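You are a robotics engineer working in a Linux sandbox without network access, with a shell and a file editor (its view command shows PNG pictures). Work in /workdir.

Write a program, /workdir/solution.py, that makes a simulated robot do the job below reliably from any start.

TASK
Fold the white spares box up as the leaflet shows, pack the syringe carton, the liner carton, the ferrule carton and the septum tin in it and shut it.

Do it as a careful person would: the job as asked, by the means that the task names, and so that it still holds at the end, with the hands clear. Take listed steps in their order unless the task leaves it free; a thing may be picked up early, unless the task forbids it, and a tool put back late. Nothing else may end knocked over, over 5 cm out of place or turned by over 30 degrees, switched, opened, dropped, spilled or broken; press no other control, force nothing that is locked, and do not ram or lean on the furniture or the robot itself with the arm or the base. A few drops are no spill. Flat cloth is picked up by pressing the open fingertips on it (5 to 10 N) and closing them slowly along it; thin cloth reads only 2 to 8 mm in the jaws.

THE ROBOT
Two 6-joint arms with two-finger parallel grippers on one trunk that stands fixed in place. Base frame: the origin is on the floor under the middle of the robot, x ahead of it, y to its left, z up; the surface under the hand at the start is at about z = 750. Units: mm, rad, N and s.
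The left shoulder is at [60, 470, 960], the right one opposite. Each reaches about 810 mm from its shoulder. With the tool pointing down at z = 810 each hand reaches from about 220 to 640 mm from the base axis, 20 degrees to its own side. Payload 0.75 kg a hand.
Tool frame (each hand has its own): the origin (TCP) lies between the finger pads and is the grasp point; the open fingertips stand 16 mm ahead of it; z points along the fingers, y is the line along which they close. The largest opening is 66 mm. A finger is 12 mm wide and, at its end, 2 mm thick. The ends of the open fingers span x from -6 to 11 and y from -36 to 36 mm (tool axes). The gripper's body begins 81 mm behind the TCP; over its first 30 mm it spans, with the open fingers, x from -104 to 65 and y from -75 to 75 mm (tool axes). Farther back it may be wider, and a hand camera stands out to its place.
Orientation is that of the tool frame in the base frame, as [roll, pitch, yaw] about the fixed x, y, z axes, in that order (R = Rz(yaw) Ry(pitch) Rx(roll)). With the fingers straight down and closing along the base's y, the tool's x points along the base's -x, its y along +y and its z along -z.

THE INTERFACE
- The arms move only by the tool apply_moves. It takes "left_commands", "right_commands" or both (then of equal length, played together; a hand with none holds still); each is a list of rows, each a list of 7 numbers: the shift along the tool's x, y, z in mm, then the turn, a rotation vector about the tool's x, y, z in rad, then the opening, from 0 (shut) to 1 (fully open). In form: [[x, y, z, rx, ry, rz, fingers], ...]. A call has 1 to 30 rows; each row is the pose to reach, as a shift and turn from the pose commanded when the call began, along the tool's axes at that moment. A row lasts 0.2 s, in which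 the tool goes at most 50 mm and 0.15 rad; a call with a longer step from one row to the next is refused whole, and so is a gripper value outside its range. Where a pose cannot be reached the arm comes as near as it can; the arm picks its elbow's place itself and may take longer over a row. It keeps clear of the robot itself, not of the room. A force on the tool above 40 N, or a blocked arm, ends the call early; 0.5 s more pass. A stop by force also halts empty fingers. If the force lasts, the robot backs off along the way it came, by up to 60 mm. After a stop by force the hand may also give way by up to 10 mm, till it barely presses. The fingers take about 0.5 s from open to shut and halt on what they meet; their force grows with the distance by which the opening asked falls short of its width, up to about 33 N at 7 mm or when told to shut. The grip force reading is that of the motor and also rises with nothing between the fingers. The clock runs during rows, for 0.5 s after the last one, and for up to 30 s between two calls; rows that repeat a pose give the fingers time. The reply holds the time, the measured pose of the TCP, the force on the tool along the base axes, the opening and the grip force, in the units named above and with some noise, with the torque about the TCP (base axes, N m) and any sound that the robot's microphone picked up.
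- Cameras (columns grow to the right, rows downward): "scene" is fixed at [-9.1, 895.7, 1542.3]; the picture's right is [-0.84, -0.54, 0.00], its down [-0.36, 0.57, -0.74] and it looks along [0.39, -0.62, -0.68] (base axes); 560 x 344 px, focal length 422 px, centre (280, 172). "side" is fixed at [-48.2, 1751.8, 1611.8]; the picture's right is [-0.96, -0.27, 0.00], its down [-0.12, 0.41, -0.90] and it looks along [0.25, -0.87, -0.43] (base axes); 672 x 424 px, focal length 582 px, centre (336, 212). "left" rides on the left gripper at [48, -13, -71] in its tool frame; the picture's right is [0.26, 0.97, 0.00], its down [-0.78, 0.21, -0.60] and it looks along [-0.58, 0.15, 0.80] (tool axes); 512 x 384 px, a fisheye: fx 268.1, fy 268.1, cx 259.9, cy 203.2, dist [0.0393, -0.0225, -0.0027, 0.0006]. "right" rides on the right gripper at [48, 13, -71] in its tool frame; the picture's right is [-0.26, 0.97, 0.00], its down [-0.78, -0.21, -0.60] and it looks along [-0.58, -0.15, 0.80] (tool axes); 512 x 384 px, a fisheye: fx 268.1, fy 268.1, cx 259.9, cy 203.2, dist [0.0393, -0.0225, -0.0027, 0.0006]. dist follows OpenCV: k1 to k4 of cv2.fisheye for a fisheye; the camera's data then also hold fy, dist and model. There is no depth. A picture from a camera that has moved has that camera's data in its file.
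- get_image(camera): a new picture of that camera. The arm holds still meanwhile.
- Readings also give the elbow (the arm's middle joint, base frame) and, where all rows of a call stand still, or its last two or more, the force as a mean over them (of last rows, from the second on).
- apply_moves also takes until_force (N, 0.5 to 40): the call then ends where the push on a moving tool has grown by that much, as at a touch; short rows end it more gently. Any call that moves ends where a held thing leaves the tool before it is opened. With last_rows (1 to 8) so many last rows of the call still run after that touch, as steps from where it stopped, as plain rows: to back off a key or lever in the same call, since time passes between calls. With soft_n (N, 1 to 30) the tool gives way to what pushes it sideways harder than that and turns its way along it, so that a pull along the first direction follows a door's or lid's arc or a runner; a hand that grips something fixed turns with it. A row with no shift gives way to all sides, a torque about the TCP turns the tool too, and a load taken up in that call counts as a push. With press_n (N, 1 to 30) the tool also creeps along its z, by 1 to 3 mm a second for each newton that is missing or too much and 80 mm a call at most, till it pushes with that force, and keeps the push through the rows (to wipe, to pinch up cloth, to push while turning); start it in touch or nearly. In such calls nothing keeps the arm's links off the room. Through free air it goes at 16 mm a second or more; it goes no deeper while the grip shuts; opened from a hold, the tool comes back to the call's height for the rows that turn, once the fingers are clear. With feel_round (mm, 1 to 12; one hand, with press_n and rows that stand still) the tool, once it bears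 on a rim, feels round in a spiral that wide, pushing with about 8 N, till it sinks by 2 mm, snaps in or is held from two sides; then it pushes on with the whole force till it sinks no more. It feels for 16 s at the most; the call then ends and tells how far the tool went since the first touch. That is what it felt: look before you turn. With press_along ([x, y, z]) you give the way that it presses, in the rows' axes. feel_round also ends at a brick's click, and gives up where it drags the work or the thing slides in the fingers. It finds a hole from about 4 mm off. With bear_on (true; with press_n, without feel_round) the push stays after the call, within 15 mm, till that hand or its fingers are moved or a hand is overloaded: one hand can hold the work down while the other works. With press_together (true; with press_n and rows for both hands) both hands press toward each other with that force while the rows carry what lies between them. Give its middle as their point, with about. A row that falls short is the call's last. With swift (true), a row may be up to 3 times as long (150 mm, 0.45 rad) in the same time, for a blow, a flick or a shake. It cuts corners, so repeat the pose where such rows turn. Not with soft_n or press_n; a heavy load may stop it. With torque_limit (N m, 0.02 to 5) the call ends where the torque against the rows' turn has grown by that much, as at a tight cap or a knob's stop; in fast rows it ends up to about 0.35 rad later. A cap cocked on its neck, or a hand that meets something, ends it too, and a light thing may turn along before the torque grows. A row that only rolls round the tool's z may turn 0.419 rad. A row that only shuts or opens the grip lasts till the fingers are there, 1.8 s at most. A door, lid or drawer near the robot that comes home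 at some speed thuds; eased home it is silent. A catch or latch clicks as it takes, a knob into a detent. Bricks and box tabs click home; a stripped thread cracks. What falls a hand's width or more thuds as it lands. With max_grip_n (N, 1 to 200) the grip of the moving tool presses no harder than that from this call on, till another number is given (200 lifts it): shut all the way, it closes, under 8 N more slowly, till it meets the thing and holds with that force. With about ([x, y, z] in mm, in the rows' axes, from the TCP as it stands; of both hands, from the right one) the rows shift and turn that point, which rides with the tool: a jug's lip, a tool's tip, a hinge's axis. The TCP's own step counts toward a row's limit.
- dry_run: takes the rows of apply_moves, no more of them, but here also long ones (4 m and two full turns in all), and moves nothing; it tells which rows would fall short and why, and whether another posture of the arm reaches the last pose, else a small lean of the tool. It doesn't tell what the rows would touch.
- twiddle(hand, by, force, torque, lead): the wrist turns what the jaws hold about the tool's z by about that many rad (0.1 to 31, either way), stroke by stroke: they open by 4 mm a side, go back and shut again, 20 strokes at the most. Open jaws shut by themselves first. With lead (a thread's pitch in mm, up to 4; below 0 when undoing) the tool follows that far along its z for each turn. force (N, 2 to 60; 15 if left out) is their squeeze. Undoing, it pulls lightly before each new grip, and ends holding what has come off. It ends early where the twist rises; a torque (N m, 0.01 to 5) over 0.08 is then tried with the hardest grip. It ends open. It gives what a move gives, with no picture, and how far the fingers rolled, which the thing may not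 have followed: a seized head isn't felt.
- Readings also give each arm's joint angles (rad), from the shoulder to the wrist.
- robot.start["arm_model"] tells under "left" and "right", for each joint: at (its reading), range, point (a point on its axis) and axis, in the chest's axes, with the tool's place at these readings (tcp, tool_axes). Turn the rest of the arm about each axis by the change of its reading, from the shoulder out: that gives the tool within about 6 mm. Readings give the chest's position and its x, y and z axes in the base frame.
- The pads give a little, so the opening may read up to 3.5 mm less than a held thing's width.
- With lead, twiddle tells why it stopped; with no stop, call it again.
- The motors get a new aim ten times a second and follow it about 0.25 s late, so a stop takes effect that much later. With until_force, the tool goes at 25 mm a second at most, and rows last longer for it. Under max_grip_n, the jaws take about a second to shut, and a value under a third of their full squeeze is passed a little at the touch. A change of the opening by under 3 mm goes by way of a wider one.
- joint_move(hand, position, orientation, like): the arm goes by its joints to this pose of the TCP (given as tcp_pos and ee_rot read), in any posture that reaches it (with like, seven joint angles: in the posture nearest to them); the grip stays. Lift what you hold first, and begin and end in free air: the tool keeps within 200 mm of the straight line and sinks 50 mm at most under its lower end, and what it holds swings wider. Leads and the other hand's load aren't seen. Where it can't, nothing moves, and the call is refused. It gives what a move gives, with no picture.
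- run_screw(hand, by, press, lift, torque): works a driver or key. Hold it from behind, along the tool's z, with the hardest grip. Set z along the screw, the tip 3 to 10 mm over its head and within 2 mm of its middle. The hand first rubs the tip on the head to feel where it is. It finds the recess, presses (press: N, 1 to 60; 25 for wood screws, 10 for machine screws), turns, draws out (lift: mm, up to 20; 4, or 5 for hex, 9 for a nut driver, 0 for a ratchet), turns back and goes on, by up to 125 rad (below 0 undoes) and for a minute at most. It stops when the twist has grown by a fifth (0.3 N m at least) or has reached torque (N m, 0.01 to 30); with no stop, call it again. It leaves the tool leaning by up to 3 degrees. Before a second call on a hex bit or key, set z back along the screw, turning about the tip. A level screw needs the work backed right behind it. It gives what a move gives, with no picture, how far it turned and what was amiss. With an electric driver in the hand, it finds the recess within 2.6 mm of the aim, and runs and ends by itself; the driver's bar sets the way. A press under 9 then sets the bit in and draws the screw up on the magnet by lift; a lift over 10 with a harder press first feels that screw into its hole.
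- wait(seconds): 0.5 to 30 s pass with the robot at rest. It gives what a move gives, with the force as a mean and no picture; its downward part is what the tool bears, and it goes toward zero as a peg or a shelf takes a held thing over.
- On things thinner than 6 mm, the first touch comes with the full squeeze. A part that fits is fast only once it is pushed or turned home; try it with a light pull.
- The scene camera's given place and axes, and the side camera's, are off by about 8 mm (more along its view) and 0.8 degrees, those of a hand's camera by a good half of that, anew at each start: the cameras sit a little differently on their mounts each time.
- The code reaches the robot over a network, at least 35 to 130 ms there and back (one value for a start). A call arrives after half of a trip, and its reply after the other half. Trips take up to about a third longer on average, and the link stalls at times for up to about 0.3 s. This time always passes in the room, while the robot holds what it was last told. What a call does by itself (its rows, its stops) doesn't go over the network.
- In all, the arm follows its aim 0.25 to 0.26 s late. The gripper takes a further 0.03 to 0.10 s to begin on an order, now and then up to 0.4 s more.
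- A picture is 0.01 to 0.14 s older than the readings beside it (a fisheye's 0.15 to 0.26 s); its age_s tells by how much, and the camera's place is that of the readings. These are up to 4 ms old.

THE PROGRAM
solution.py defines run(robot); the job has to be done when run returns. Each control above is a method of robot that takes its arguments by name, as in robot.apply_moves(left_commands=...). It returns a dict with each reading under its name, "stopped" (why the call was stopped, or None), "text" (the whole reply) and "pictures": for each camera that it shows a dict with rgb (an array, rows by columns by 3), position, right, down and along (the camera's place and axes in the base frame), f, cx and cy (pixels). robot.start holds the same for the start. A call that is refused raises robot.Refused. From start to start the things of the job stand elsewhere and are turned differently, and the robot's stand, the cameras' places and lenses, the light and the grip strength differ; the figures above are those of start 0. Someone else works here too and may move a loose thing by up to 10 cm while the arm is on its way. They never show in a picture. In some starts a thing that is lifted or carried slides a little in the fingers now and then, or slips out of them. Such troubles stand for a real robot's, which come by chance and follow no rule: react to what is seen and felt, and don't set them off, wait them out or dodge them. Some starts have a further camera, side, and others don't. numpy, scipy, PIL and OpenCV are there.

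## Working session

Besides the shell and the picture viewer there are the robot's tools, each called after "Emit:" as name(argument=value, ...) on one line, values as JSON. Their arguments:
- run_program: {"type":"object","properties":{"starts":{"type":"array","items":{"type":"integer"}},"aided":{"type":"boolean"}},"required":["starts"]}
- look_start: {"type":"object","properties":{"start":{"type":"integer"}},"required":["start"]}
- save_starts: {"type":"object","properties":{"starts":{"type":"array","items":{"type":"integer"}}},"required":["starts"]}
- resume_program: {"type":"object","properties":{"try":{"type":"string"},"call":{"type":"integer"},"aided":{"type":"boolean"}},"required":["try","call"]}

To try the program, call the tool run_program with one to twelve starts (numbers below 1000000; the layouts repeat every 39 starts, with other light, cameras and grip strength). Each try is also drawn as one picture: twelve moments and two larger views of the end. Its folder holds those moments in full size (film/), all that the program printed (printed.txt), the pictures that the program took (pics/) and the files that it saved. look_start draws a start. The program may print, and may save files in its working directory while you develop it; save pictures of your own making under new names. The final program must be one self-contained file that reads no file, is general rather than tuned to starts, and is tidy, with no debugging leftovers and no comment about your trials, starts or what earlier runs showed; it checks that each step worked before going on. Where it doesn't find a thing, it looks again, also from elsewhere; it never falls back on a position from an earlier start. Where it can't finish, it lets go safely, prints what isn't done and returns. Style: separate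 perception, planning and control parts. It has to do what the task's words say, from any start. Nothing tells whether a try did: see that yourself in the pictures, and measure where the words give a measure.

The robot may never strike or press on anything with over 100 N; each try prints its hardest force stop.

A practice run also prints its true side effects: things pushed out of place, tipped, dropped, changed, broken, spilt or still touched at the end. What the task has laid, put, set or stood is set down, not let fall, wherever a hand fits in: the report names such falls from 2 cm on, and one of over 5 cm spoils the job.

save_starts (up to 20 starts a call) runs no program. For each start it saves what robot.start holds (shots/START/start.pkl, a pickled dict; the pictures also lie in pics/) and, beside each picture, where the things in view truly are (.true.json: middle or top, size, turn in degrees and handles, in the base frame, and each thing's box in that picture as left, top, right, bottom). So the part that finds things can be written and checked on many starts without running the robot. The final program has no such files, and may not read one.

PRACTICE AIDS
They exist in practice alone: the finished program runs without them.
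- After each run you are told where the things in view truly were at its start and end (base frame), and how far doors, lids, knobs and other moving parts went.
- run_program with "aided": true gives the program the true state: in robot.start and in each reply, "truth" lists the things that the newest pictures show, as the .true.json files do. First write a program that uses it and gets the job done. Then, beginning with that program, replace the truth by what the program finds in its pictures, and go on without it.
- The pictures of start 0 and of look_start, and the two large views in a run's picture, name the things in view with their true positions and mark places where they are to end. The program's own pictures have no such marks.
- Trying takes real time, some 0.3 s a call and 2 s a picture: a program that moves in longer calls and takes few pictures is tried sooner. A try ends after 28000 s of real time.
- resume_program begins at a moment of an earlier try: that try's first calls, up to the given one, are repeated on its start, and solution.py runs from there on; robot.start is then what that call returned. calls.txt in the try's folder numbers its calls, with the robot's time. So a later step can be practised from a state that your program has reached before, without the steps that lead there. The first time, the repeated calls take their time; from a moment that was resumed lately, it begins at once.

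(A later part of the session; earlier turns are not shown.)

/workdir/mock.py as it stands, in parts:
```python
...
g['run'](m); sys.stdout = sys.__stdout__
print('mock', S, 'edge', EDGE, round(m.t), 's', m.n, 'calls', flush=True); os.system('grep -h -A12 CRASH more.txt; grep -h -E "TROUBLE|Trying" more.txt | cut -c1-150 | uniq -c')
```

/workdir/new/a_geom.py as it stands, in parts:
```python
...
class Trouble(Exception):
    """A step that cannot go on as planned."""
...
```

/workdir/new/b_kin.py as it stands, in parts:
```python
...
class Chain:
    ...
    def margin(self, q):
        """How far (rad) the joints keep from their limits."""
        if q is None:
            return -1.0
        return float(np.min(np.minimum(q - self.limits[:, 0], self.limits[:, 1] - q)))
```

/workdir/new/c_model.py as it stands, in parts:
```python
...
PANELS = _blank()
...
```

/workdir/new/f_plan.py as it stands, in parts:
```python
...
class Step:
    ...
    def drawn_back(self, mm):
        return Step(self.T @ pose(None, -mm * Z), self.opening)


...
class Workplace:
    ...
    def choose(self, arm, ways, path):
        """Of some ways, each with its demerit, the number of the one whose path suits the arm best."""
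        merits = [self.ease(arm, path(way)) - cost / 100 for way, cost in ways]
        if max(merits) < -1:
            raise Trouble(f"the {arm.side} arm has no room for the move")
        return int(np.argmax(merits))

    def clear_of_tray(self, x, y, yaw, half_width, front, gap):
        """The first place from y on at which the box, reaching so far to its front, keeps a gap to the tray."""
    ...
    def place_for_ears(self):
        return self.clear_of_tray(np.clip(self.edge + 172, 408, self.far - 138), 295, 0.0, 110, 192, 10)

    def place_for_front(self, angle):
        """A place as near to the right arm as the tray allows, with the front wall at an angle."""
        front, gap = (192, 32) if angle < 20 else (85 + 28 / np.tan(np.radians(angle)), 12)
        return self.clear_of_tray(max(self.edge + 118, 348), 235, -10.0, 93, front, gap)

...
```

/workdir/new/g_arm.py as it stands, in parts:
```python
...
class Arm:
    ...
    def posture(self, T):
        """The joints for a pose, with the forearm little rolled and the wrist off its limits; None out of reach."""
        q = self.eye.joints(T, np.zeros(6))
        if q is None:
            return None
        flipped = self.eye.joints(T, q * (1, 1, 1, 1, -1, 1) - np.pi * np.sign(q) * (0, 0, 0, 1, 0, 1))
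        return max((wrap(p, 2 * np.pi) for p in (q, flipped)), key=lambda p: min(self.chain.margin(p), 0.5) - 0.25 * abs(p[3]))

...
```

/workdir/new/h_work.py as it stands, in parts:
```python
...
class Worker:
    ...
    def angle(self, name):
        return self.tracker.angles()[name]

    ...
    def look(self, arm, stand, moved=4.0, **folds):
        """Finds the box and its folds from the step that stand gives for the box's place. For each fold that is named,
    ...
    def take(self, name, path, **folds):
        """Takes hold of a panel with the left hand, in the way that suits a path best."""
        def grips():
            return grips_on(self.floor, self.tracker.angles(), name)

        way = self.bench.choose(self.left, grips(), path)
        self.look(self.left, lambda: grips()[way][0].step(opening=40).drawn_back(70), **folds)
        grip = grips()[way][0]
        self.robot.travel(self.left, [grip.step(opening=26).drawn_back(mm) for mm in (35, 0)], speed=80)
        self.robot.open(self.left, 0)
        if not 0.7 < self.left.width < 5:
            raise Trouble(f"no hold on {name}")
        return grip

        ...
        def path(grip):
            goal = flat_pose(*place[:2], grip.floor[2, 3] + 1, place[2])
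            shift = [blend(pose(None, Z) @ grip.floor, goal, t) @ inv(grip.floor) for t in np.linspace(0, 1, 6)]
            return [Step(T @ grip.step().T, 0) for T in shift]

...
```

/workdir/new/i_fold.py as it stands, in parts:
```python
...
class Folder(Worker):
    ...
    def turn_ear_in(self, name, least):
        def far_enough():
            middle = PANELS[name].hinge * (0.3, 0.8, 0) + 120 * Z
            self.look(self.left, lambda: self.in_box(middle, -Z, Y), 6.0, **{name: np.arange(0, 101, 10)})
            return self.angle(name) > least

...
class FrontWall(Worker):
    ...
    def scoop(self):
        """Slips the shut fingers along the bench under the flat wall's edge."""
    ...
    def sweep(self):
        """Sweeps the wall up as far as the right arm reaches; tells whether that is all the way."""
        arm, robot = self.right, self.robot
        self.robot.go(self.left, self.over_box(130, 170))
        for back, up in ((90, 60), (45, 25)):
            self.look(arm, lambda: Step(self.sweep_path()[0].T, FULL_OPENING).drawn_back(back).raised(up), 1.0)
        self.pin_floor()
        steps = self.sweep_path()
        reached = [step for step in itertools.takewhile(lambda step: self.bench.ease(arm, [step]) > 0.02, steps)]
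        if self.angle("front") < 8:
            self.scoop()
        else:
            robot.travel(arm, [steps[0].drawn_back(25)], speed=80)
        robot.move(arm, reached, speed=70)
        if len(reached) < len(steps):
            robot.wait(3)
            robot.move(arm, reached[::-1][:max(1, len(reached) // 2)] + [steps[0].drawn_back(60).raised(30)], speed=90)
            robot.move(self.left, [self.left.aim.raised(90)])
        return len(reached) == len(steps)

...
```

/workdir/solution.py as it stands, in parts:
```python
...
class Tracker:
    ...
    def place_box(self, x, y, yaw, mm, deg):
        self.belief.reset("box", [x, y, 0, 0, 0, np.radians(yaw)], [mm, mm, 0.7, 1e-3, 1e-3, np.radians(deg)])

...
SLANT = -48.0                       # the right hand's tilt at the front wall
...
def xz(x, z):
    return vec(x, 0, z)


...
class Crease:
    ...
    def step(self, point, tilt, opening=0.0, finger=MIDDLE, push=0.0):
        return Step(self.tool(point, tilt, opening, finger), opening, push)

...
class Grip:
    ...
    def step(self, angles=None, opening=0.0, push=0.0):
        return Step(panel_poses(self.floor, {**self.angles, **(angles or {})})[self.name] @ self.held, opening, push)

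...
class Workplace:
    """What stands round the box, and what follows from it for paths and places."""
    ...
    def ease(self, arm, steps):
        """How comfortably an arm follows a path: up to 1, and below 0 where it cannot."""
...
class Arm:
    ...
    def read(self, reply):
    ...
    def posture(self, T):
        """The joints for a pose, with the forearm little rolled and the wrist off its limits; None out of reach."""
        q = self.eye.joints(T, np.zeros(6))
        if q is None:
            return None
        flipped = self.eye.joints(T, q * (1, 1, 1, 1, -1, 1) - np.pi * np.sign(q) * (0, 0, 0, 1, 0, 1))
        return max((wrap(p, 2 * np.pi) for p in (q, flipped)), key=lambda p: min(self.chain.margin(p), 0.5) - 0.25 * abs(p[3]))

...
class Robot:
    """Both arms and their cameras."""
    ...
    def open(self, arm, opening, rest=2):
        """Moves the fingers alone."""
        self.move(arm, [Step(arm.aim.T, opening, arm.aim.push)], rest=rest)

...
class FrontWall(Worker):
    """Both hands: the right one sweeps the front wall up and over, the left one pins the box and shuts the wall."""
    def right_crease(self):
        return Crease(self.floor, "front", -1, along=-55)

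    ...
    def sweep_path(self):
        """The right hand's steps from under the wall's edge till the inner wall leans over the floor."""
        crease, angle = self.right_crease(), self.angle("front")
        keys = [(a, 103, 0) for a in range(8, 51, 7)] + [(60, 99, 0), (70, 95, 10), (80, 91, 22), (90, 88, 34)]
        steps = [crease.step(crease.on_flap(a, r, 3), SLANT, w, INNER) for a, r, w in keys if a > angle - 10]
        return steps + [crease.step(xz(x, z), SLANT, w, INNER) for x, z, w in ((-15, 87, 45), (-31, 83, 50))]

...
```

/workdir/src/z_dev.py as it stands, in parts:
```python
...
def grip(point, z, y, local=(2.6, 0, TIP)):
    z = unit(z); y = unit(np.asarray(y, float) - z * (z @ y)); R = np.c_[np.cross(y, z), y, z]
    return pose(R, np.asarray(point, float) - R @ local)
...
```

```bash
cd /workdir; sed -i 's/grep -h -A12 CRASH more.txt;/grep -h -A40 CRASH more.txt | tail -4;/' mock.py; python3 mock.py 0; cat > /tmp/r.py <<'E'
import pickle,numpy as np
g={'__name__':'s'}; exec(open('/workdir/solution.py').read(),g); globals().update(g)
class Rb: start=pickle.load(open('/workdir/shots/0/start.pkl','rb'))
R=Robot(Rb); bench=Workplace(); bench.edge=175; F=FrontWall(R,bench); print(R.right.chain.limits.T)
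for x in (348,393):
  for y in (235,255,275,300,330):
    R.tracker.place_box(x,y,-10,1,1); c=F.right_crease()
    st=[c.step(xz(123,25),SLANT,.5),c.step(xz(106,0),SLANT,.5)]+F.sweep_path()[::3]+F.sweep_path()[-1:]
    print(x,y,[round(float(bench.ease(R.right,[s])),2) for s in st], R.right.posture(st[0].T).round(2),R.right.posture(st[1].T).round(2))
E
python3 /tmp/r.py
```

```text
mock 0 edge 225 267 s 143 calls
    n = -(-total // -(-total // 30))
          ~~~~~~~^^~~~~~~~~~~~~~~~~
ZeroDivisionError: integer division or modulo by zero

[[-3.05433 -1.81514  0.03491 -3.05433 -1.8326  -3.05433]
 [ 3.05433  1.22173  3.10669  3.05433  2.19911  3.05433]]
348 235 [-1.09, -0.89, -0.85, -0.73, 0.76, 0.84, 0.5, 0.5] [ 1.12  0.63  1.91 -0.78 -0.3   2.14] [ 1.13  0.72  1.82 -0.73 -0.3   2.09]
348 255 [-1.09, -0.89, -0.85, -0.73, 0.76, 0.92, 0.5, 0.5] [ 1.14  0.66  1.83 -0.85 -0.26  2.23] [ 1.15  0.76  1.74 -0.8  -0.26  2.19]
348 275 [-1.09, -0.89, -0.85, -0.73, 0.79, 1.0, 0.5, 0.5] [ 1.16  0.7   1.75 -0.95 -0.22  2.35] [ 1.17  0.8   1.65 -0.91 -0.22  2.32]
348 300 [-1.09, -0.89, -0.85, -0.73, 0.88, 1.0, 0.25, 0.25] [ 1.18  0.75  1.64 -1.17 -0.17  2.59] [ 1.19  0.85  1.54 -1.16 -0.17  2.58]
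348 330 [-1.09, -0.89, -0.85, -0.73, 1.0, 0.64, -2.0, -2.0] [ 1.2   0.82  1.49  1.52  0.14 -0.08] [ 1.21  0.92  1.38  1.46  0.14 -0.01]
393 235 [1.0, 1.0, 1.0, 0.95, 0.96, 1.0, 1.0, 1.0] [ 1.02  0.67  1.81 -1.11 -0.31  2.4 ] [ 1.03  0.76  1.73 -1.06 -0.31  2.36]
393 255 [1.0, 0.98, 0.95, 0.91, 0.97, 1.0, 0.79, 0.79] [ 1.04  0.7   1.74 -1.2  -0.28  2.52] [ 1.06  0.8   1.64 -1.16 -0.27  2.49]
393 275 [0.93, 0.91, 0.89, 0.89, 1.0, 1.0, 0.42, 0.42] [ 1.07  0.74  1.65 -1.33 -0.25  2.67] [ 1.08  0.84  1.55 -1.31 -0.24  2.65]
393 300 [0.86, 0.84, 0.84, 0.91, 1.0, 0.87, -2.0, -2.0] [ 1.09  0.79  1.54  1.59  0.22 -0.23] [ 1.1   0.89  1.43  1.58  0.22 -0.2 ]
393 330 [0.84, 0.84, 0.87, 1.0, 1.0, 0.21, -2.0, -2.0] [1.12 0.86 1.39 1.24 0.22 0.15] [1.13 0.96 1.27 1.18 0.21 0.22]
```

```bash
cd /workdir; python3 - <<'E'
def sub(p,*pairs):
    s=open(p).read()
    for a,b in zip(pairs[::2],pairs[1::2]):
        assert a in s,(p,a); s=s.replace(a,b)
    open(p,'w').write(s)
sub('new/g_arm.py','"""The joints for a pose, with the forearm little rolled and the wrist off its limits; None out of reach."""','"""The joints for a pose, with the wrist bent the usual way if its limits allow; None out of reach."""',
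 'min(self.chain.margin(p), 0.5) - 0.25 * abs(p[3]))','min(self.chain.margin(p), 0.5) + 0.2 * (p[4] > 0))')
sub('new/f_plan.py','''        return self.clear_of_tray(np.clip(self.edge + 172, 408, self.far - 138), 295, 0.0, 110, 192, 10)''',
'''        x = np.clip(self.edge + 165, 408, self.far - 138)
        return self.clear_of_tray(x, x - 110, 0.0, 110, 192, 10)''',
'''        front, gap = (192, 32) if angle < 20 else (85 + 28 / np.tan(np.radians(angle)), 12)
        return self.clear_of_tray(max(self.edge + 118, 348), 235, -10.0, 93, front, gap)''',
'''        x, front, gap = (382, 192, 32) if angle < 20 else (362, 85 + 28 / np.tan(np.radians(angle)), 12)
        return self.clear_of_tray(max(self.edge + 112, x), 235, -10.0, 93, front, gap)''')
sub('new/h_work.py','''        way = self.bench.choose(self.left, grips(), path)
        self.look(self.left, lambda: grips()[way][0].step(opening=40).drawn_back(70), **folds)''',
'''        def stand(grip):
            return grip.step(opening=40).drawn_back(60)

        way = self.bench.choose(self.left, grips(), lambda grip: [stand(grip)] + path(grip))
        self.look(self.left, lambda: stand(grips()[way][0]), **folds)''')
sub('new/i_fold.py','''        if self.angle("front") < 8:
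            self.scoop()''','''        if len(reached) < 3:
            raise Trouble("the right arm has no room at the front wall")
        if self.angle("front") < 8:
            self.scoop()''','middle = PANELS[name].hinge * (0.3, 0.8, 0) + 120 * Z','middle = PANELS[name].hinge * (0.2, 0.7, 0) + 110 * Z')
E
cat > sub.py <<'E'
def sub(p,*pairs):
    p='/workdir/new/'+p; s=open(p).read()
    for a,b in zip(pairs[::2],pairs[1::2]):
        assert s.count(a)>=1,(p,a); s=s.replace(a,b)
    open(p,'w').write(s)
E
./mk; for s in 0 3 6 14 16 17 19 24 29 36; do python3 mock.py $s 2>&1; done
```

```text
ok
mock 0 edge 225 314 s 178 calls
mock 3 edge 225 316 s 178 calls
MOCK partial sweep 80
mock 6 edge 175 365 s 206 calls
MOCK big joint step left [-0.03 -0.02 -0.11  0.61  0.15 -0.63] [ 0.55  0.4   1.97 -0.41  0.38 -0.84]
mock 14 edge 175 327 s 183 calls
MOCK big joint step left [-0.04 -0.03 -0.1   0.74  0.08 -0.77] [ 0.22  0.3   2.16 -0.6   0.35 -0.55]
MOCK partial sweep 90
mock 16 edge 175 366 s 206 calls
MOCK partial sweep 90
mock 17 edge 275 370 s 205 calls
MOCK partial sweep 29
MOCK partial sweep 29
MOCK partial sweep 29
MOCK partial sweep 29
mock 19 edge 225 347 s 196 calls
      1 TROUBLE could not lock the front wall
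mock 24 edge 175 311 s 175 calls
mock 29 edge 275 328 s 182 calls
MOCK partial sweep 80
mock 36 edge 275 365 s 205 calls
```

Emit:
run_program(starts=[0,3,6,14,17,21], aided=true)

```text
start 0: the program ran to its end; ended at 372 s after 242 calls; force stops 4, the hardest at 40 N; side effects: none; picture: runs/078_start0/film.png
truly, at the start (base frame, mm): white spares box middle [412.0, 257.0, 751.0], turned 0.0 degrees; syringe carton middle [466.0, -183.0, 764.0], turned -121.0 degrees; white spares box inside top [412.0, 259.0, 753.0], turned 0.0 degrees; liner carton middle [404.0, -131.0, 763.0], turned -126.0 degrees; ferrule carton middle [351.0, -59.0, 763.0], turned -119.0 degrees; septum tin middle [304.0, -132.0, 764.0], turned -123.0 degrees; grey picking tray middle [392.0, -135.0, 756.0], turned -123.0 degrees; white spares box left side middle [294.0, 257.0, 751.0], turned to 0.0 degrees (shut 90.0, open 0.0); white spares box front wall middle [413.0, 149.0, 751.0], turned to -0.0 degrees (shut 90.0, open 0.0); white spares box left front ear middle [295.0, 149.0, 751.0], turned to -0.0 degrees (shut 90.0, open 0.0); white spares box wall top middle [413.0, 119.0, 751.0], turned to -0.0 degrees (shut 90.0, open 0.0); white spares box inner wall middle [413.0, 90.0, 751.0], turned to -0.0 degrees (shut 90.0, open 0.0); white spares box back wall middle [412.0, 366.0, 751.0], turned to -0.0 degrees (shut 90.0, open 0.0); white spares box left back ear middle [294.0, 364.0, 751.0], turned to 0.0 degrees (shut 90.0, open 0.0); headspace cap middle [605.0, -64.0, 821.0], turned -90.0 degrees; white spares box right side middle [530.0, 258.0, 751.0], turned to 0.0 degrees (shut 90.0, open 0.0)
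truly, at the end (base frame, mm): white spares box middle [460.0, 290.0, 751.0], turned 1.0 degrees; syringe carton middle [466.0, -183.0, 764.0], turned -121.0 degrees; white spares box inside top [460.0, 291.0, 753.0], turned 1.0 degrees; liner carton middle [404.0, -131.0, 763.0], turned -126.0 degrees; ferrule carton middle [351.0, -59.0, 763.0], turned -119.0 degrees; septum tin middle [304.0, -132.0, 764.0], turned -123.0 degrees; white spares box right back ear middle [555.0, 399.0, 777.0], turned to -1.2 degrees (shut 90.0, open 0.0); white spares box right side middle [557.0, 292.0, 778.0], turned to 79.1 degrees (shut 90.0, open 0.0); white spares box left back ear middle [391.0, 368.0, 783.0], turned to 87.1 degrees (shut 90.0, open 0.0); white spares box back wall middle [458.0, 398.0, 752.0], turned to 0.0 degrees (shut 90.0, open 0.0); white spares box left side middle [364.0, 287.0, 778.0], turned to 79.8 degrees (shut 90.0, open 0.0); white spares box lid middle [455.0, 501.0, 752.0], turned to -0.0 degrees (shut 90.0, open 0.0); white spares box right front ear middle [559.0, 184.0, 777.0], turned to -0.8 degrees (shut 90.0, open 0.0); white spares box front wall middle [462.0, 181.0, 752.0], turned to 0.5 degrees (shut 90.0, open 0.0); white spares box right lid wing middle [562.0, 507.0, 752.0], turned to 0.3 degrees (shut 90.0, open 0.0); white spares box left front ear middle [366.0, 180.0, 777.0], turned to -1.1 degrees (shut 90.0, open 0.0)
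truly, parts that move: white spares box left side turns from 90 (shut) to 0 (open) degrees: 0 at the start, 0 to 142.8 on the way, 79.8 at the end; white spares box front wall turns from 90 (shut) to 0 (open) degrees: -0 at the start, -0 to 1 on the way, 0.5 at the end; white spares box left front ear turns from 90 (shut) to 0 (open) degrees: -0 at the start, -13.6 to 1.1 on the way, -1.1 at the end; white spares box wall top turns from 90 (shut) to 0 (open) degrees: -0 at the start, -0.2 to -0 on the way, -0 at the end; white spares box inner wall turns from 90 (shut) to 0 (open) degrees: -0 at the start, -0.1 to -0 on the way, 0 at the end; white spares box back wall turns from 90 (shut) to 0 (open) degrees: -0 at the start, -1 to 0.2 on the way, 0 at the end; white spares box left back ear turns from 90 (shut) to 0 (open) degrees: 0 at the start, -13.8 to 160.1 on the way, 87.1 at the end; white spares box right side turns from 90 (shut) to 0 (open) degrees: 0 at the start, 0 to 143 on the way, 79.1 at the end

start 3: the program ran to its end; ended at 380 s after 221 calls; force stops 0; side effects: none; picture: runs/078_start3/film.png
truly, at the start (base frame, mm): white spares box middle [389.0, 211.0, 751.0], turned -4.0 degrees; syringe carton middle [431.0, -115.0, 764.0], turned -83.0 degrees; white spares box inside top [389.0, 213.0, 753.0], turned -4.0 degrees; liner carton middle [350.0, -112.0, 763.0], turned -88.0 degrees; ferrule carton middle [264.0, -87.0, 763.0], turned -81.0 degrees; septum tin middle [271.0, -173.0, 764.0], turned -85.0 degrees; white spares box front wall middle [381.0, 103.0, 751.0], turned to -0.0 degrees (shut 90.0, open 0.0); white spares box left front ear middle [264.0, 112.0, 751.0], turned to -0.0 degrees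 (shut 90.0, open 0.0); white spares box wall top middle [379.0, 74.0, 751.0], turned to -0.0 degrees (shut 90.0, open 0.0); white spares box left side middle [271.0, 219.0, 751.0], turned to 0.0 degrees (shut 90.0, open 0.0); white spares box inner wall middle [377.0, 44.0, 751.0], turned to -0.0 degrees (shut 90.0, open 0.0); grey picking tray middle [343.0, -122.0, 756.0], turned -85.0 degrees; white spares box right front ear middle [499.0, 96.0, 751.0], turned to -0.0 degrees (shut 90.0, open 0.0); white spares box right side middle [507.0, 204.0, 751.0], turned to 0.0 degrees (shut 90.0, open 0.0); white spares box back wall middle [396.0, 319.0, 751.0], turned to -0.0 degrees (shut 90.0, open 0.0); white spares box left back ear middle [278.0, 327.0, 751.0], turned to 0.0 degrees (shut 90.0, open 0.0)
truly, at the end (base frame, mm): white spares box middle [447.0, 270.0, 752.0], turned 16.0 degrees; syringe carton middle [431.0, -115.0, 764.0], turned -83.0 degrees; white spares box inside top [446.0, 271.0, 753.0], turned 16.0 degrees; liner carton middle [350.0, -112.0, 763.0], turned -88.0 degrees; ferrule carton middle [264.0, -87.0, 763.0], turned -81.0 degrees; septum tin middle [271.0, -173.0, 764.0], turned -85.0 degrees; white spares box right side middle [538.0, 295.0, 778.0], turned to 81.9 degrees (shut 90.0, open 0.0); white spares box right front ear middle [568.0, 192.0, 778.0], turned to -0.9 degrees (shut 90.0, open 0.0); white spares box front wall middle [476.0, 165.0, 752.0], turned to 0.7 degrees (shut 90.0, open 0.0); white spares box wall top middle [484.0, 137.0, 752.0], turned to 0.0 degrees (shut 90.0, open 0.0); white spares box left side middle [354.0, 244.0, 778.0], turned to 79.6 degrees (shut 90.0, open 0.0); white spares box left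 front ear middle [382.0, 140.0, 777.0], turned to -1.0 degrees (shut 90.0, open 0.0); vial cap middle [604.0, 150.0, 782.0], turned -90.0 degrees; white spares box inner wall middle [492.0, 108.0, 753.0], turned to 0.1 degrees (shut 90.0, open 0.0); white spares box right back ear middle [488.0, 371.0, 782.0], turned to 73.7 degrees (shut 90.0, open 0.0); white spares box left back ear middle [360.0, 329.0, 783.0], turned to 86.1 degrees (shut 90.0, open 0.0)
truly, parts that move: white spares box front wall turns from 90 (shut) to 0 (open) degrees: -0 at the start, -0 to 1.2 on the way, 0.7 at the end; white spares box left front ear turns from 90 (shut) to 0 (open) degrees: -0 at the start, -9.8 to 1 on the way, -1 at the end; white spares box wall top turns from 90 (shut) to 0 (open) degrees: -0 at the start, -0.2 to -0 on the way, 0 at the end; white spares box left side turns from 90 (shut) to 0 (open) degrees: 0 at the start, 0 to 141 on the way, 79.6 at the end; white spares box inner wall turns from 90 (shut) to 0 (open) degrees: -0 at the start, -0 to 0.1 on the way, 0.1 at the end; white spares box right front ear turns from 90 (shut) to 0 (open) degrees: -0 at the start, -13.3 to 0.4 on the way, -0.9 at the end; white spares box right side turns from 90 (shut) to 0 (open) degrees: 0 at the start, 0 to 142.7 on the way, 81.9 at the end; white spares box back wall turns from 90 (shut) to 0 (open) degrees: -0 at the start, -1.5 to 0.1 on the way, -0.1 at the end

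start 6: the program ran to its end; ended at 335 s after 199 calls; force stops 2, the hardest at 40 N; side effects: none; picture: runs/078_start6/film.png
truly, at the start (base frame, mm): white spares box middle [367.0, 315.0, 751.0], turned 31.0 degrees; syringe carton middle [318.0, 12.0, 764.0], turned 52.0 degrees; white spares box inside top [367.0, 316.0, 753.0], turned 31.0 degrees; liner carton middle [373.0, -47.0, 763.0], turned 47.0 degrees; ferrule carton middle [417.0, -125.0, 763.0], turned 54.0 degrees; septum tin middle [473.0, -58.0, 764.0], turned 50.0 degrees; grey picking tray middle [385.0, -44.0, 756.0], turned 50.0 degrees; headspace cap middle [605.0, -14.0, 821.0], turned -90.0 degrees; white spares box left front ear middle [323.0, 161.0, 751.0], turned to -0.0 degrees (shut 90.0, open 0.0); headspace cap middle [613.0, 38.0, 821.0], turned -90.0 degrees; white spares box front wall middle [424.0, 222.0, 751.0], turned to -0.0 degrees (shut 90.0, open 0.0); headspace vial middle [605.0, -14.0, 787.0], turned -90.0 degrees; white spares box wall top middle [439.0, 197.0, 751.0], turned to -0.0 degrees (shut 90.0, open 0.0); white spares box inner wall middle [455.0, 172.0, 751.0], turned to -0.0 degrees (shut 90.0, open 0.0); headspace cap middle [605.0, 90.0, 821.0], turned -90.0 degrees; lab beaker middle [615.0, -100.0, 797.0], turned -90.0 degrees
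truly, at the end (base frame, mm): white spares box middle [437.0, 312.0, 752.0], turned 2.0 degrees; syringe carton middle [315.0, 10.0, 764.0], turned 53.0 degrees; white spares box inside top [437.0, 313.0, 753.0], turned 2.0 degrees; liner carton middle [371.0, -48.0, 763.0], turned 48.0 degrees; ferrule carton middle [416.0, -126.0, 763.0], turned 55.0 degrees; septum tin middle [471.0, -58.0, 764.0], turned 51.0 degrees; white spares box right back ear middle [531.0, 423.0, 777.0], turned to -1.4 degrees (shut 90.0, open 0.0); white spares box right side middle [534.0, 315.0, 778.0], turned to 79.1 degrees (shut 90.0, open 0.0); white spares box left back ear middle [367.0, 389.0, 783.0], turned to 86.9 degrees (shut 90.0, open 0.0); white spares box back wall middle [433.0, 420.0, 752.0], turned to -0.0 degrees (shut 90.0, open 0.0); white spares box left side middle [341.0, 308.0, 778.0], turned to 79.2 degrees (shut 90.0, open 0.0); white spares box lid middle [430.0, 523.0, 751.0], turned to 0.0 degrees (shut 90.0, open 0.0); white spares box right front ear middle [538.0, 208.0, 777.0], turned to -1.1 degrees (shut 90.0, open 0.0); white spares box front wall middle [441.0, 204.0, 752.0], turned to 0.5 degrees (shut 90.0, open 0.0); white spares box right lid wing middle [537.0, 530.0, 752.0], turned to 0.2 degrees (shut 90.0, open 0.0); white spares box left front ear middle [345.0, 201.0, 777.0], turned to -1.1 degrees (shut 90.0, open 0.0)
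truly, parts that move: white spares box left front ear turns from 90 (shut) to 0 (open) degrees: -0 at the start, -13.2 to 0.6 on the way, -1.1 at the end; white spares box front wall turns from 90 (shut) to 0 (open) degrees: -0 at the start, -0 to 0.9 on the way, 0.5 at the end; white spares box wall top turns from 90 (shut) to 0 (open) degrees: -0 at the start, -0.1 to 0.1 on the way, 0 at the end; white spares box inner wall turns from 90 (shut) to 0 (open) degrees: -0 at the start, -0.2 to -0 on the way, -0.1 at the end; white spares box left side turns from 90 (shut) to 0 (open) degrees: 0 at the start, 0 to 142.6 on the way, 79.2 at the end; white spares box right side turns from 90 (shut) to 0 (open) degrees: -0 at the start, -0 to 143.1 on the way, 79.1 at the end; white spares box back wall turns from 90 (shut) to 0 (open) degrees: -0 at the start, -1.1 to 0.3 on the way, -0 at the end; white spares box right front ear turns from 90 (shut) to 0 (open) degrees: -0 at the start, -14.4 to -0 on the way, -1.1 at the end

start 14: the program ran to its end; ended at 437 s after 262 calls; force stops 0; side effects: none; picture: runs/078_start14/film.png
truly, at the start (base frame, mm): white spares box middle [374.0, 104.0, 751.0], turned -10.0 degrees; syringe carton middle [416.0, -178.0, 764.0], turned -27.0 degrees; white spares box inside top [375.0, 106.0, 753.0], turned -10.0 degrees; liner carton middle [368.0, -243.0, 763.0], turned -32.0 degrees; ferrule carton middle [299.0, -301.0, 763.0], turned -25.0 degrees; septum tin middle [375.0, -343.0, 764.0], turned -29.0 degrees; white spares box front wall middle [355.0, -3.0, 751.0], turned to -0.0 degrees (shut 90.0, open 0.0); white spares box wall top middle [349.0, -32.0, 751.0], turned to -0.0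 degrees (shut 90.0, open 0.0); white spares box inner wall middle [344.0, -61.0, 751.0], turned to -0.0 degrees (shut 90.0, open 0.0); white spares box left front ear middle [239.0, 19.0, 751.0], turned to -0.0 degrees (shut 90.0, open 0.0); white spares box right front ear middle [471.0, -23.0, 751.0], turned to -0.0 degrees (shut 90.0, open 0.0); grey picking tray middle [373.0, -255.0, 756.0], turned -29.0 degrees; white spares box left side middle [258.0, 125.0, 751.0], turned to 0.0 degrees (shut 90.0, open 0.0); white spares box right side middle [490.0, 83.0, 751.0], turned to 0.0 degrees (shut 90.0, open 0.0); cap middle [630.0, -460.0, 879.0], turned -90.0 degrees; white spares box back wall middle [394.0, 210.0, 751.0], turned to -0.0 degrees (shut 90.0, open 0.0)
truly, at the end (base frame, mm): white spares box middle [443.0, 259.0, 752.0], turned 5.0 degrees; syringe carton middle [416.0, -178.0, 764.0], turned -27.0 degrees; white spares box inside top [443.0, 261.0, 753.0], turned 5.0 degrees; liner carton middle [368.0, -243.0, 763.0], turned -32.0 degrees; ferrule carton middle [299.0, -301.0, 763.0], turned -25.0 degrees; septum tin middle [375.0, -343.0, 764.0], turned -29.0 degrees; white spares box right side middle [538.0, 267.0, 778.0], turned to 81.2 degrees (shut 90.0, open 0.0); white spares box right front ear middle [548.0, 160.0, 778.0], turned to -0.8 degrees (shut 90.0, open 0.0); white spares box front wall middle [452.0, 151.0, 752.0], turned to 0.9 degrees (shut 90.0, open 0.0); white spares box wall top middle [454.0, 121.0, 752.0], turned to -0.0 degrees (shut 90.0, open 0.0); white spares box left side middle [347.0, 251.0, 778.0], turned to 79.7 degrees (shut 90.0, open 0.0); white spares box left front ear middle [355.0, 144.0,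 777.0], turned to -1.0 degrees (shut 90.0, open 0.0); white spares box inner wall middle [457.0, 92.0, 753.0], turned to 0.0 degrees (shut 90.0, open 0.0); white spares box right back ear middle [503.0, 349.0, 782.0], turned to 77.6 degrees (shut 90.0, open 0.0); white spares box left back ear middle [369.0, 335.0, 783.0], turned to 83.0 degrees (shut 90.0, open 0.0); vial cap middle [604.0, 100.0, 782.0], turned -90.0 degrees
truly, parts that move: white spares box front wall turns from 90 (shut) to 0 (open) degrees: -0 at the start, -0 to 0.9 on the way, 0.9 at the end; white spares box wall top turns from 90 (shut) to 0 (open) degrees: -0 at the start, -0.2 to -0 on the way, -0 at the end; white spares box inner wall turns from 90 (shut) to 0 (open) degrees: -0 at the start, -0.1 to -0 on the way, 0 at the end; white spares box left front ear turns from 90 (shut) to 0 (open) degrees: -0 at the start, -12 to 0.5 on the way, -1 at the end; white spares box right front ear turns from 90 (shut) to 0 (open) degrees: -0 at the start, -12.8 to 0.3 on the way, -0.8 at the end; white spares box left side turns from 90 (shut) to 0 (open) degrees: 0 at the start, 0 to 142 on the way, 79.7 at the end; white spares box right side turns from 90 (shut) to 0 (open) degrees: 0 at the start, 0 to 142.4 on the way, 81.2 at the end; white spares box back wall turns from 90 (shut) to 0 (open) degrees: -0 at the start, -1.3 to 0.3 on the way, 0 at the end

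start 17: the program ran to its end; ended at 421 s after 241 calls; force stops 1, the hardest at 40 N; side effects: none; picture: runs/078_start17/film.png
truly, at the start (base frame, mm): white spares box middle [490.0, 296.0, 751.0], turned 0.0 degrees; syringe carton middle [456.0, -182.0, 764.0], turned 156.0 degrees; white spares box inside top [490.0, 297.0, 753.0], turned 0.0 degrees; liner carton middle [500.0, -115.0, 763.0], turned 151.0 degrees; ferrule carton middle [565.0, -53.0, 763.0], turned 158.0 degrees; septum tin middle [487.0, -15.0, 764.0], turned 154.0 degrees; white spares box left side middle [372.0, 296.0, 751.0], turned to 0.0 degrees (shut 90.0, open 0.0); white spares box left front ear middle [372.0, 188.0, 751.0], turned to -0.0 degrees (shut 90.0, open 0.0); white spares box left back ear middle [372.0, 403.0, 751.0], turned to 0.0 degrees (shut 90.0, open 0.0); white spares box front wall middle [490.0, 187.0, 751.0], turned to -0.0 degrees (shut 90.0, open 0.0); white spares box back wall middle [490.0, 404.0, 751.0], turned to -0.0 degrees (shut 90.0, open 0.0); white spares box wall top middle [490.0, 158.0, 751.0], turned to -0.0 degrees (shut 90.0, open 0.0); white spares box inner wall middle [490.0, 128.0, 751.0], turned to -0.0 degrees (shut 90.0, open 0.0); white spares box right side middle [608.0, 296.0, 751.0], turned to 0.0 degrees (shut 90.0, open 0.0); grey picking tray middle [494.0, -103.0, 756.0], turned 154.0 degrees; white spares box right front ear middle [608.0, 188.0, 751.0], turned to -0.0 degrees (shut 90.0, open 0.0)
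truly, at the end (base frame, mm): white spares box middle [470.0, 267.0, 752.0], turned 5.0 degrees; syringe carton middle [456.0, -182.0, 764.0], turned 156.0 degrees; white spares box inside top [470.0, 269.0, 753.0], turned 5.0 degrees; liner carton middle [500.0, -115.0, 763.0], turned 151.0 degrees; ferrule carton middle [565.0, -53.0, 763.0], turned 158.0 degrees; septum tin middle [487.0, -15.0, 764.0], turned 154.0 degrees; white spares box right front ear middle [575.0, 168.0, 777.0], turned to -0.8 degrees (shut 90.0, open 0.0); white spares box right side middle [566.0, 275.0, 778.0], turned to 79.4 degrees (shut 90.0, open 0.0); white spares box front wall middle [478.0, 159.0, 752.0], turned to 0.9 degrees (shut 90.0, open 0.0); white spares box wall top middle [481.0, 130.0, 752.0], turned to 0.1 degrees (shut 90.0, open 0.0); white spares box left front ear middle [382.0, 153.0, 777.0], turned to -0.9 degrees (shut 90.0, open 0.0); white spares box left side middle [373.0, 260.0, 778.0], turned to 78.7 degrees (shut 90.0, open 0.0); white spares box inner wall middle [483.0, 100.0, 753.0], turned to -0.0 degrees (shut 90.0, open 0.0); white spares box right back ear middle [531.0, 358.0, 783.0], turned to 76.2 degrees (shut 90.0, open 0.0); white spares box left back ear middle [395.0, 345.0, 783.0], turned to 79.4 degrees (shut 90.0, open 0.0); white spares box back wall middle [461.0, 375.0, 752.0], turned to -0.1 degrees (shut 90.0, open 0.0)
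truly, parts that move: white spares box left side turns from 90 (shut) to 0 (open) degrees: 0 at the start, 0 to 142.4 on the way, 78.7 at the end; white spares box left front ear turns from 90 (shut) to 0 (open) degrees: -0 at the start, -12.9 to 1.2 on the way, -0.9 at the end; white spares box left back ear turns from 90 (shut) to 0 (open) degrees: 0 at the start, -13.1 to 155.4 on the way, 79.4 at the end; white spares box front wall turns from 90 (shut) to 0 (open) degrees: -0 at the start, -0 to 1.4 on the way, 0.9 at the end; white spares box back wall turns from 90 (shut) to 0 (open) degrees: -0 at the start, -1.7 to 0.1 on the way, -0.1 at the end; white spares box wall top turns from 90 (shut) to 0 (open) degrees: -0 at the start, -0.1 to 0.1 on the way, 0.1 at the end; white spares box inner wall turns from 90 (shut) to 0 (open) degrees: -0 at the start, -0.1 to -0 on the way, -0 at the end; white spares box right side turns from 90 (shut) to 0 (open) degrees: 0 at the start, 0 to 142.4 on the way, 79.4 at the end

start 21: the program ran to its end; ended at 482 s after 219 calls; force stops 0; side effects: none; picture: runs/078_start21/film.png
truly, at the start (base frame, mm): white spares box middle [472.0, 215.0, 751.0], turned 1.0 degrees; syringe carton middle [549.0, -186.0, 764.0], turned -84.0 degrees; white spares box inside top [472.0, 217.0, 753.0], turned 1.0 degrees; liner carton middle [469.0, -181.0, 763.0], turned -89.0 degrees; ferrule carton middle [383.0, -154.0, 763.0], turned -82.0 degrees; septum tin middle [389.0, -241.0, 764.0], turned -86.0 degrees; white spares box left side middle [354.0, 212.0, 751.0], turned to 0.0 degrees (shut 90.0, open 0.0); white spares box left front ear middle [356.0, 104.0, 751.0], turned to -0.0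 degrees (shut 90.0, open 0.0); white spares box front wall middle [474.0, 107.0, 751.0], turned to -0.0 degrees (shut 90.0, open 0.0); white spares box left back ear middle [351.0, 319.0, 751.0], turned to 0.0 degrees (shut 90.0, open 0.0); white spares box wall top middle [475.0, 77.0, 751.0], turned to -0.0 degrees (shut 90.0, open 0.0); grey picking tray middle [462.0, -191.0, 756.0], turned -86.0 degrees; white spares box inner wall middle [476.0, 47.0, 751.0], turned to -0.0 degrees (shut 90.0, open 0.0); white spares box back wall middle [469.0, 323.0, 751.0], turned to -0.0 degrees (shut 90.0, open 0.0); white spares box right side middle [590.0, 218.0, 751.0], turned to 0.0 degrees (shut 90.0, open 0.0); white spares box right front ear middle [592.0, 110.0, 751.0], turned to -0.0 degrees (shut 90.0, open 0.0)
truly, at the end (base frame, mm): white spares box middle [455.0, 296.0, 752.0], turned 8.0 degrees; syringe carton middle [549.0, -186.0, 764.0], turned -84.0 degrees; white spares box inside top [455.0, 298.0, 753.0], turned 8.0 degrees; liner carton middle [469.0, -181.0, 763.0], turned -89.0 degrees; ferrule carton middle [383.0, -154.0, 763.0], turned -82.0 degrees; septum tin middle [389.0, -241.0, 764.0], turned -86.0 degrees; white spares box right side middle [550.0, 309.0, 778.0], turned to 80.4 degrees (shut 90.0, open 0.0); white spares box right front ear middle [565.0, 202.0, 778.0], turned to -0.9 degrees (shut 90.0, open 0.0); white spares box front wall middle [470.0, 189.0, 752.0], turned to 0.9 degrees (shut 90.0, open 0.0); white spares box wall top middle [473.0, 159.0, 752.0], turned to 0.0 degrees (shut 90.0, open 0.0); white spares box left side middle [360.0, 284.0, 778.0], turned to 80.4 degrees (shut 90.0, open 0.0); white spares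 box left front ear middle [374.0, 177.0, 777.0], turned to -1.6 degrees (shut 90.0, open 0.0); white spares box inner wall middle [477.0, 130.0, 753.0], turned to -0.0 degrees (shut 90.0, open 0.0); white spares box right back ear middle [511.0, 389.0, 782.0], turned to 77.9 degrees (shut 90.0, open 0.0); white spares box left back ear middle [378.0, 369.0, 783.0], turned to 83.1 degrees (shut 90.0, open 0.0); white spares box back wall middle [441.0, 404.0, 752.0], turned to -0.1 degrees (shut 90.0, open 0.0)
truly, parts that move: white spares box left side turns from 90 (shut) to 0 (open) degrees: 0 at the start, 0 to 143 on the way, 80.4 at the end; white spares box left front ear turns from 90 (shut) to 0 (open) degrees: -0 at the start, -14.2 to 0.9 on the way, -1.6 at the end; white spares box front wall turns from 90 (shut) to 0 (open) degrees: -0 at the start, -0 to 1 on the way, 0.9 at the end; white spares box left back ear turns from 90 (shut) to 0 (open) degrees: 0 at the start, -14.4 to 157.8 on the way, 83.1 at the end; white spares box wall top turns from 90 (shut) to 0 (open) degrees: -0 at the start, -0.2 to -0 on the way, 0 at the end; white spares box inner wall turns from 90 (shut) to 0 (open) degrees: -0 at the start, -0.1 to -0 on the way, -0 at the end; white spares box back wall turns from 90 (shut) to 0 (open) degrees: -0 at the start, -1.3 to 0.2 on the way, -0.1 at the end; white spares box right side turns from 90 (shut) to 0 (open) degrees: 0 at the start, 0 to 142.5 on the way, 80.4 at the end
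```

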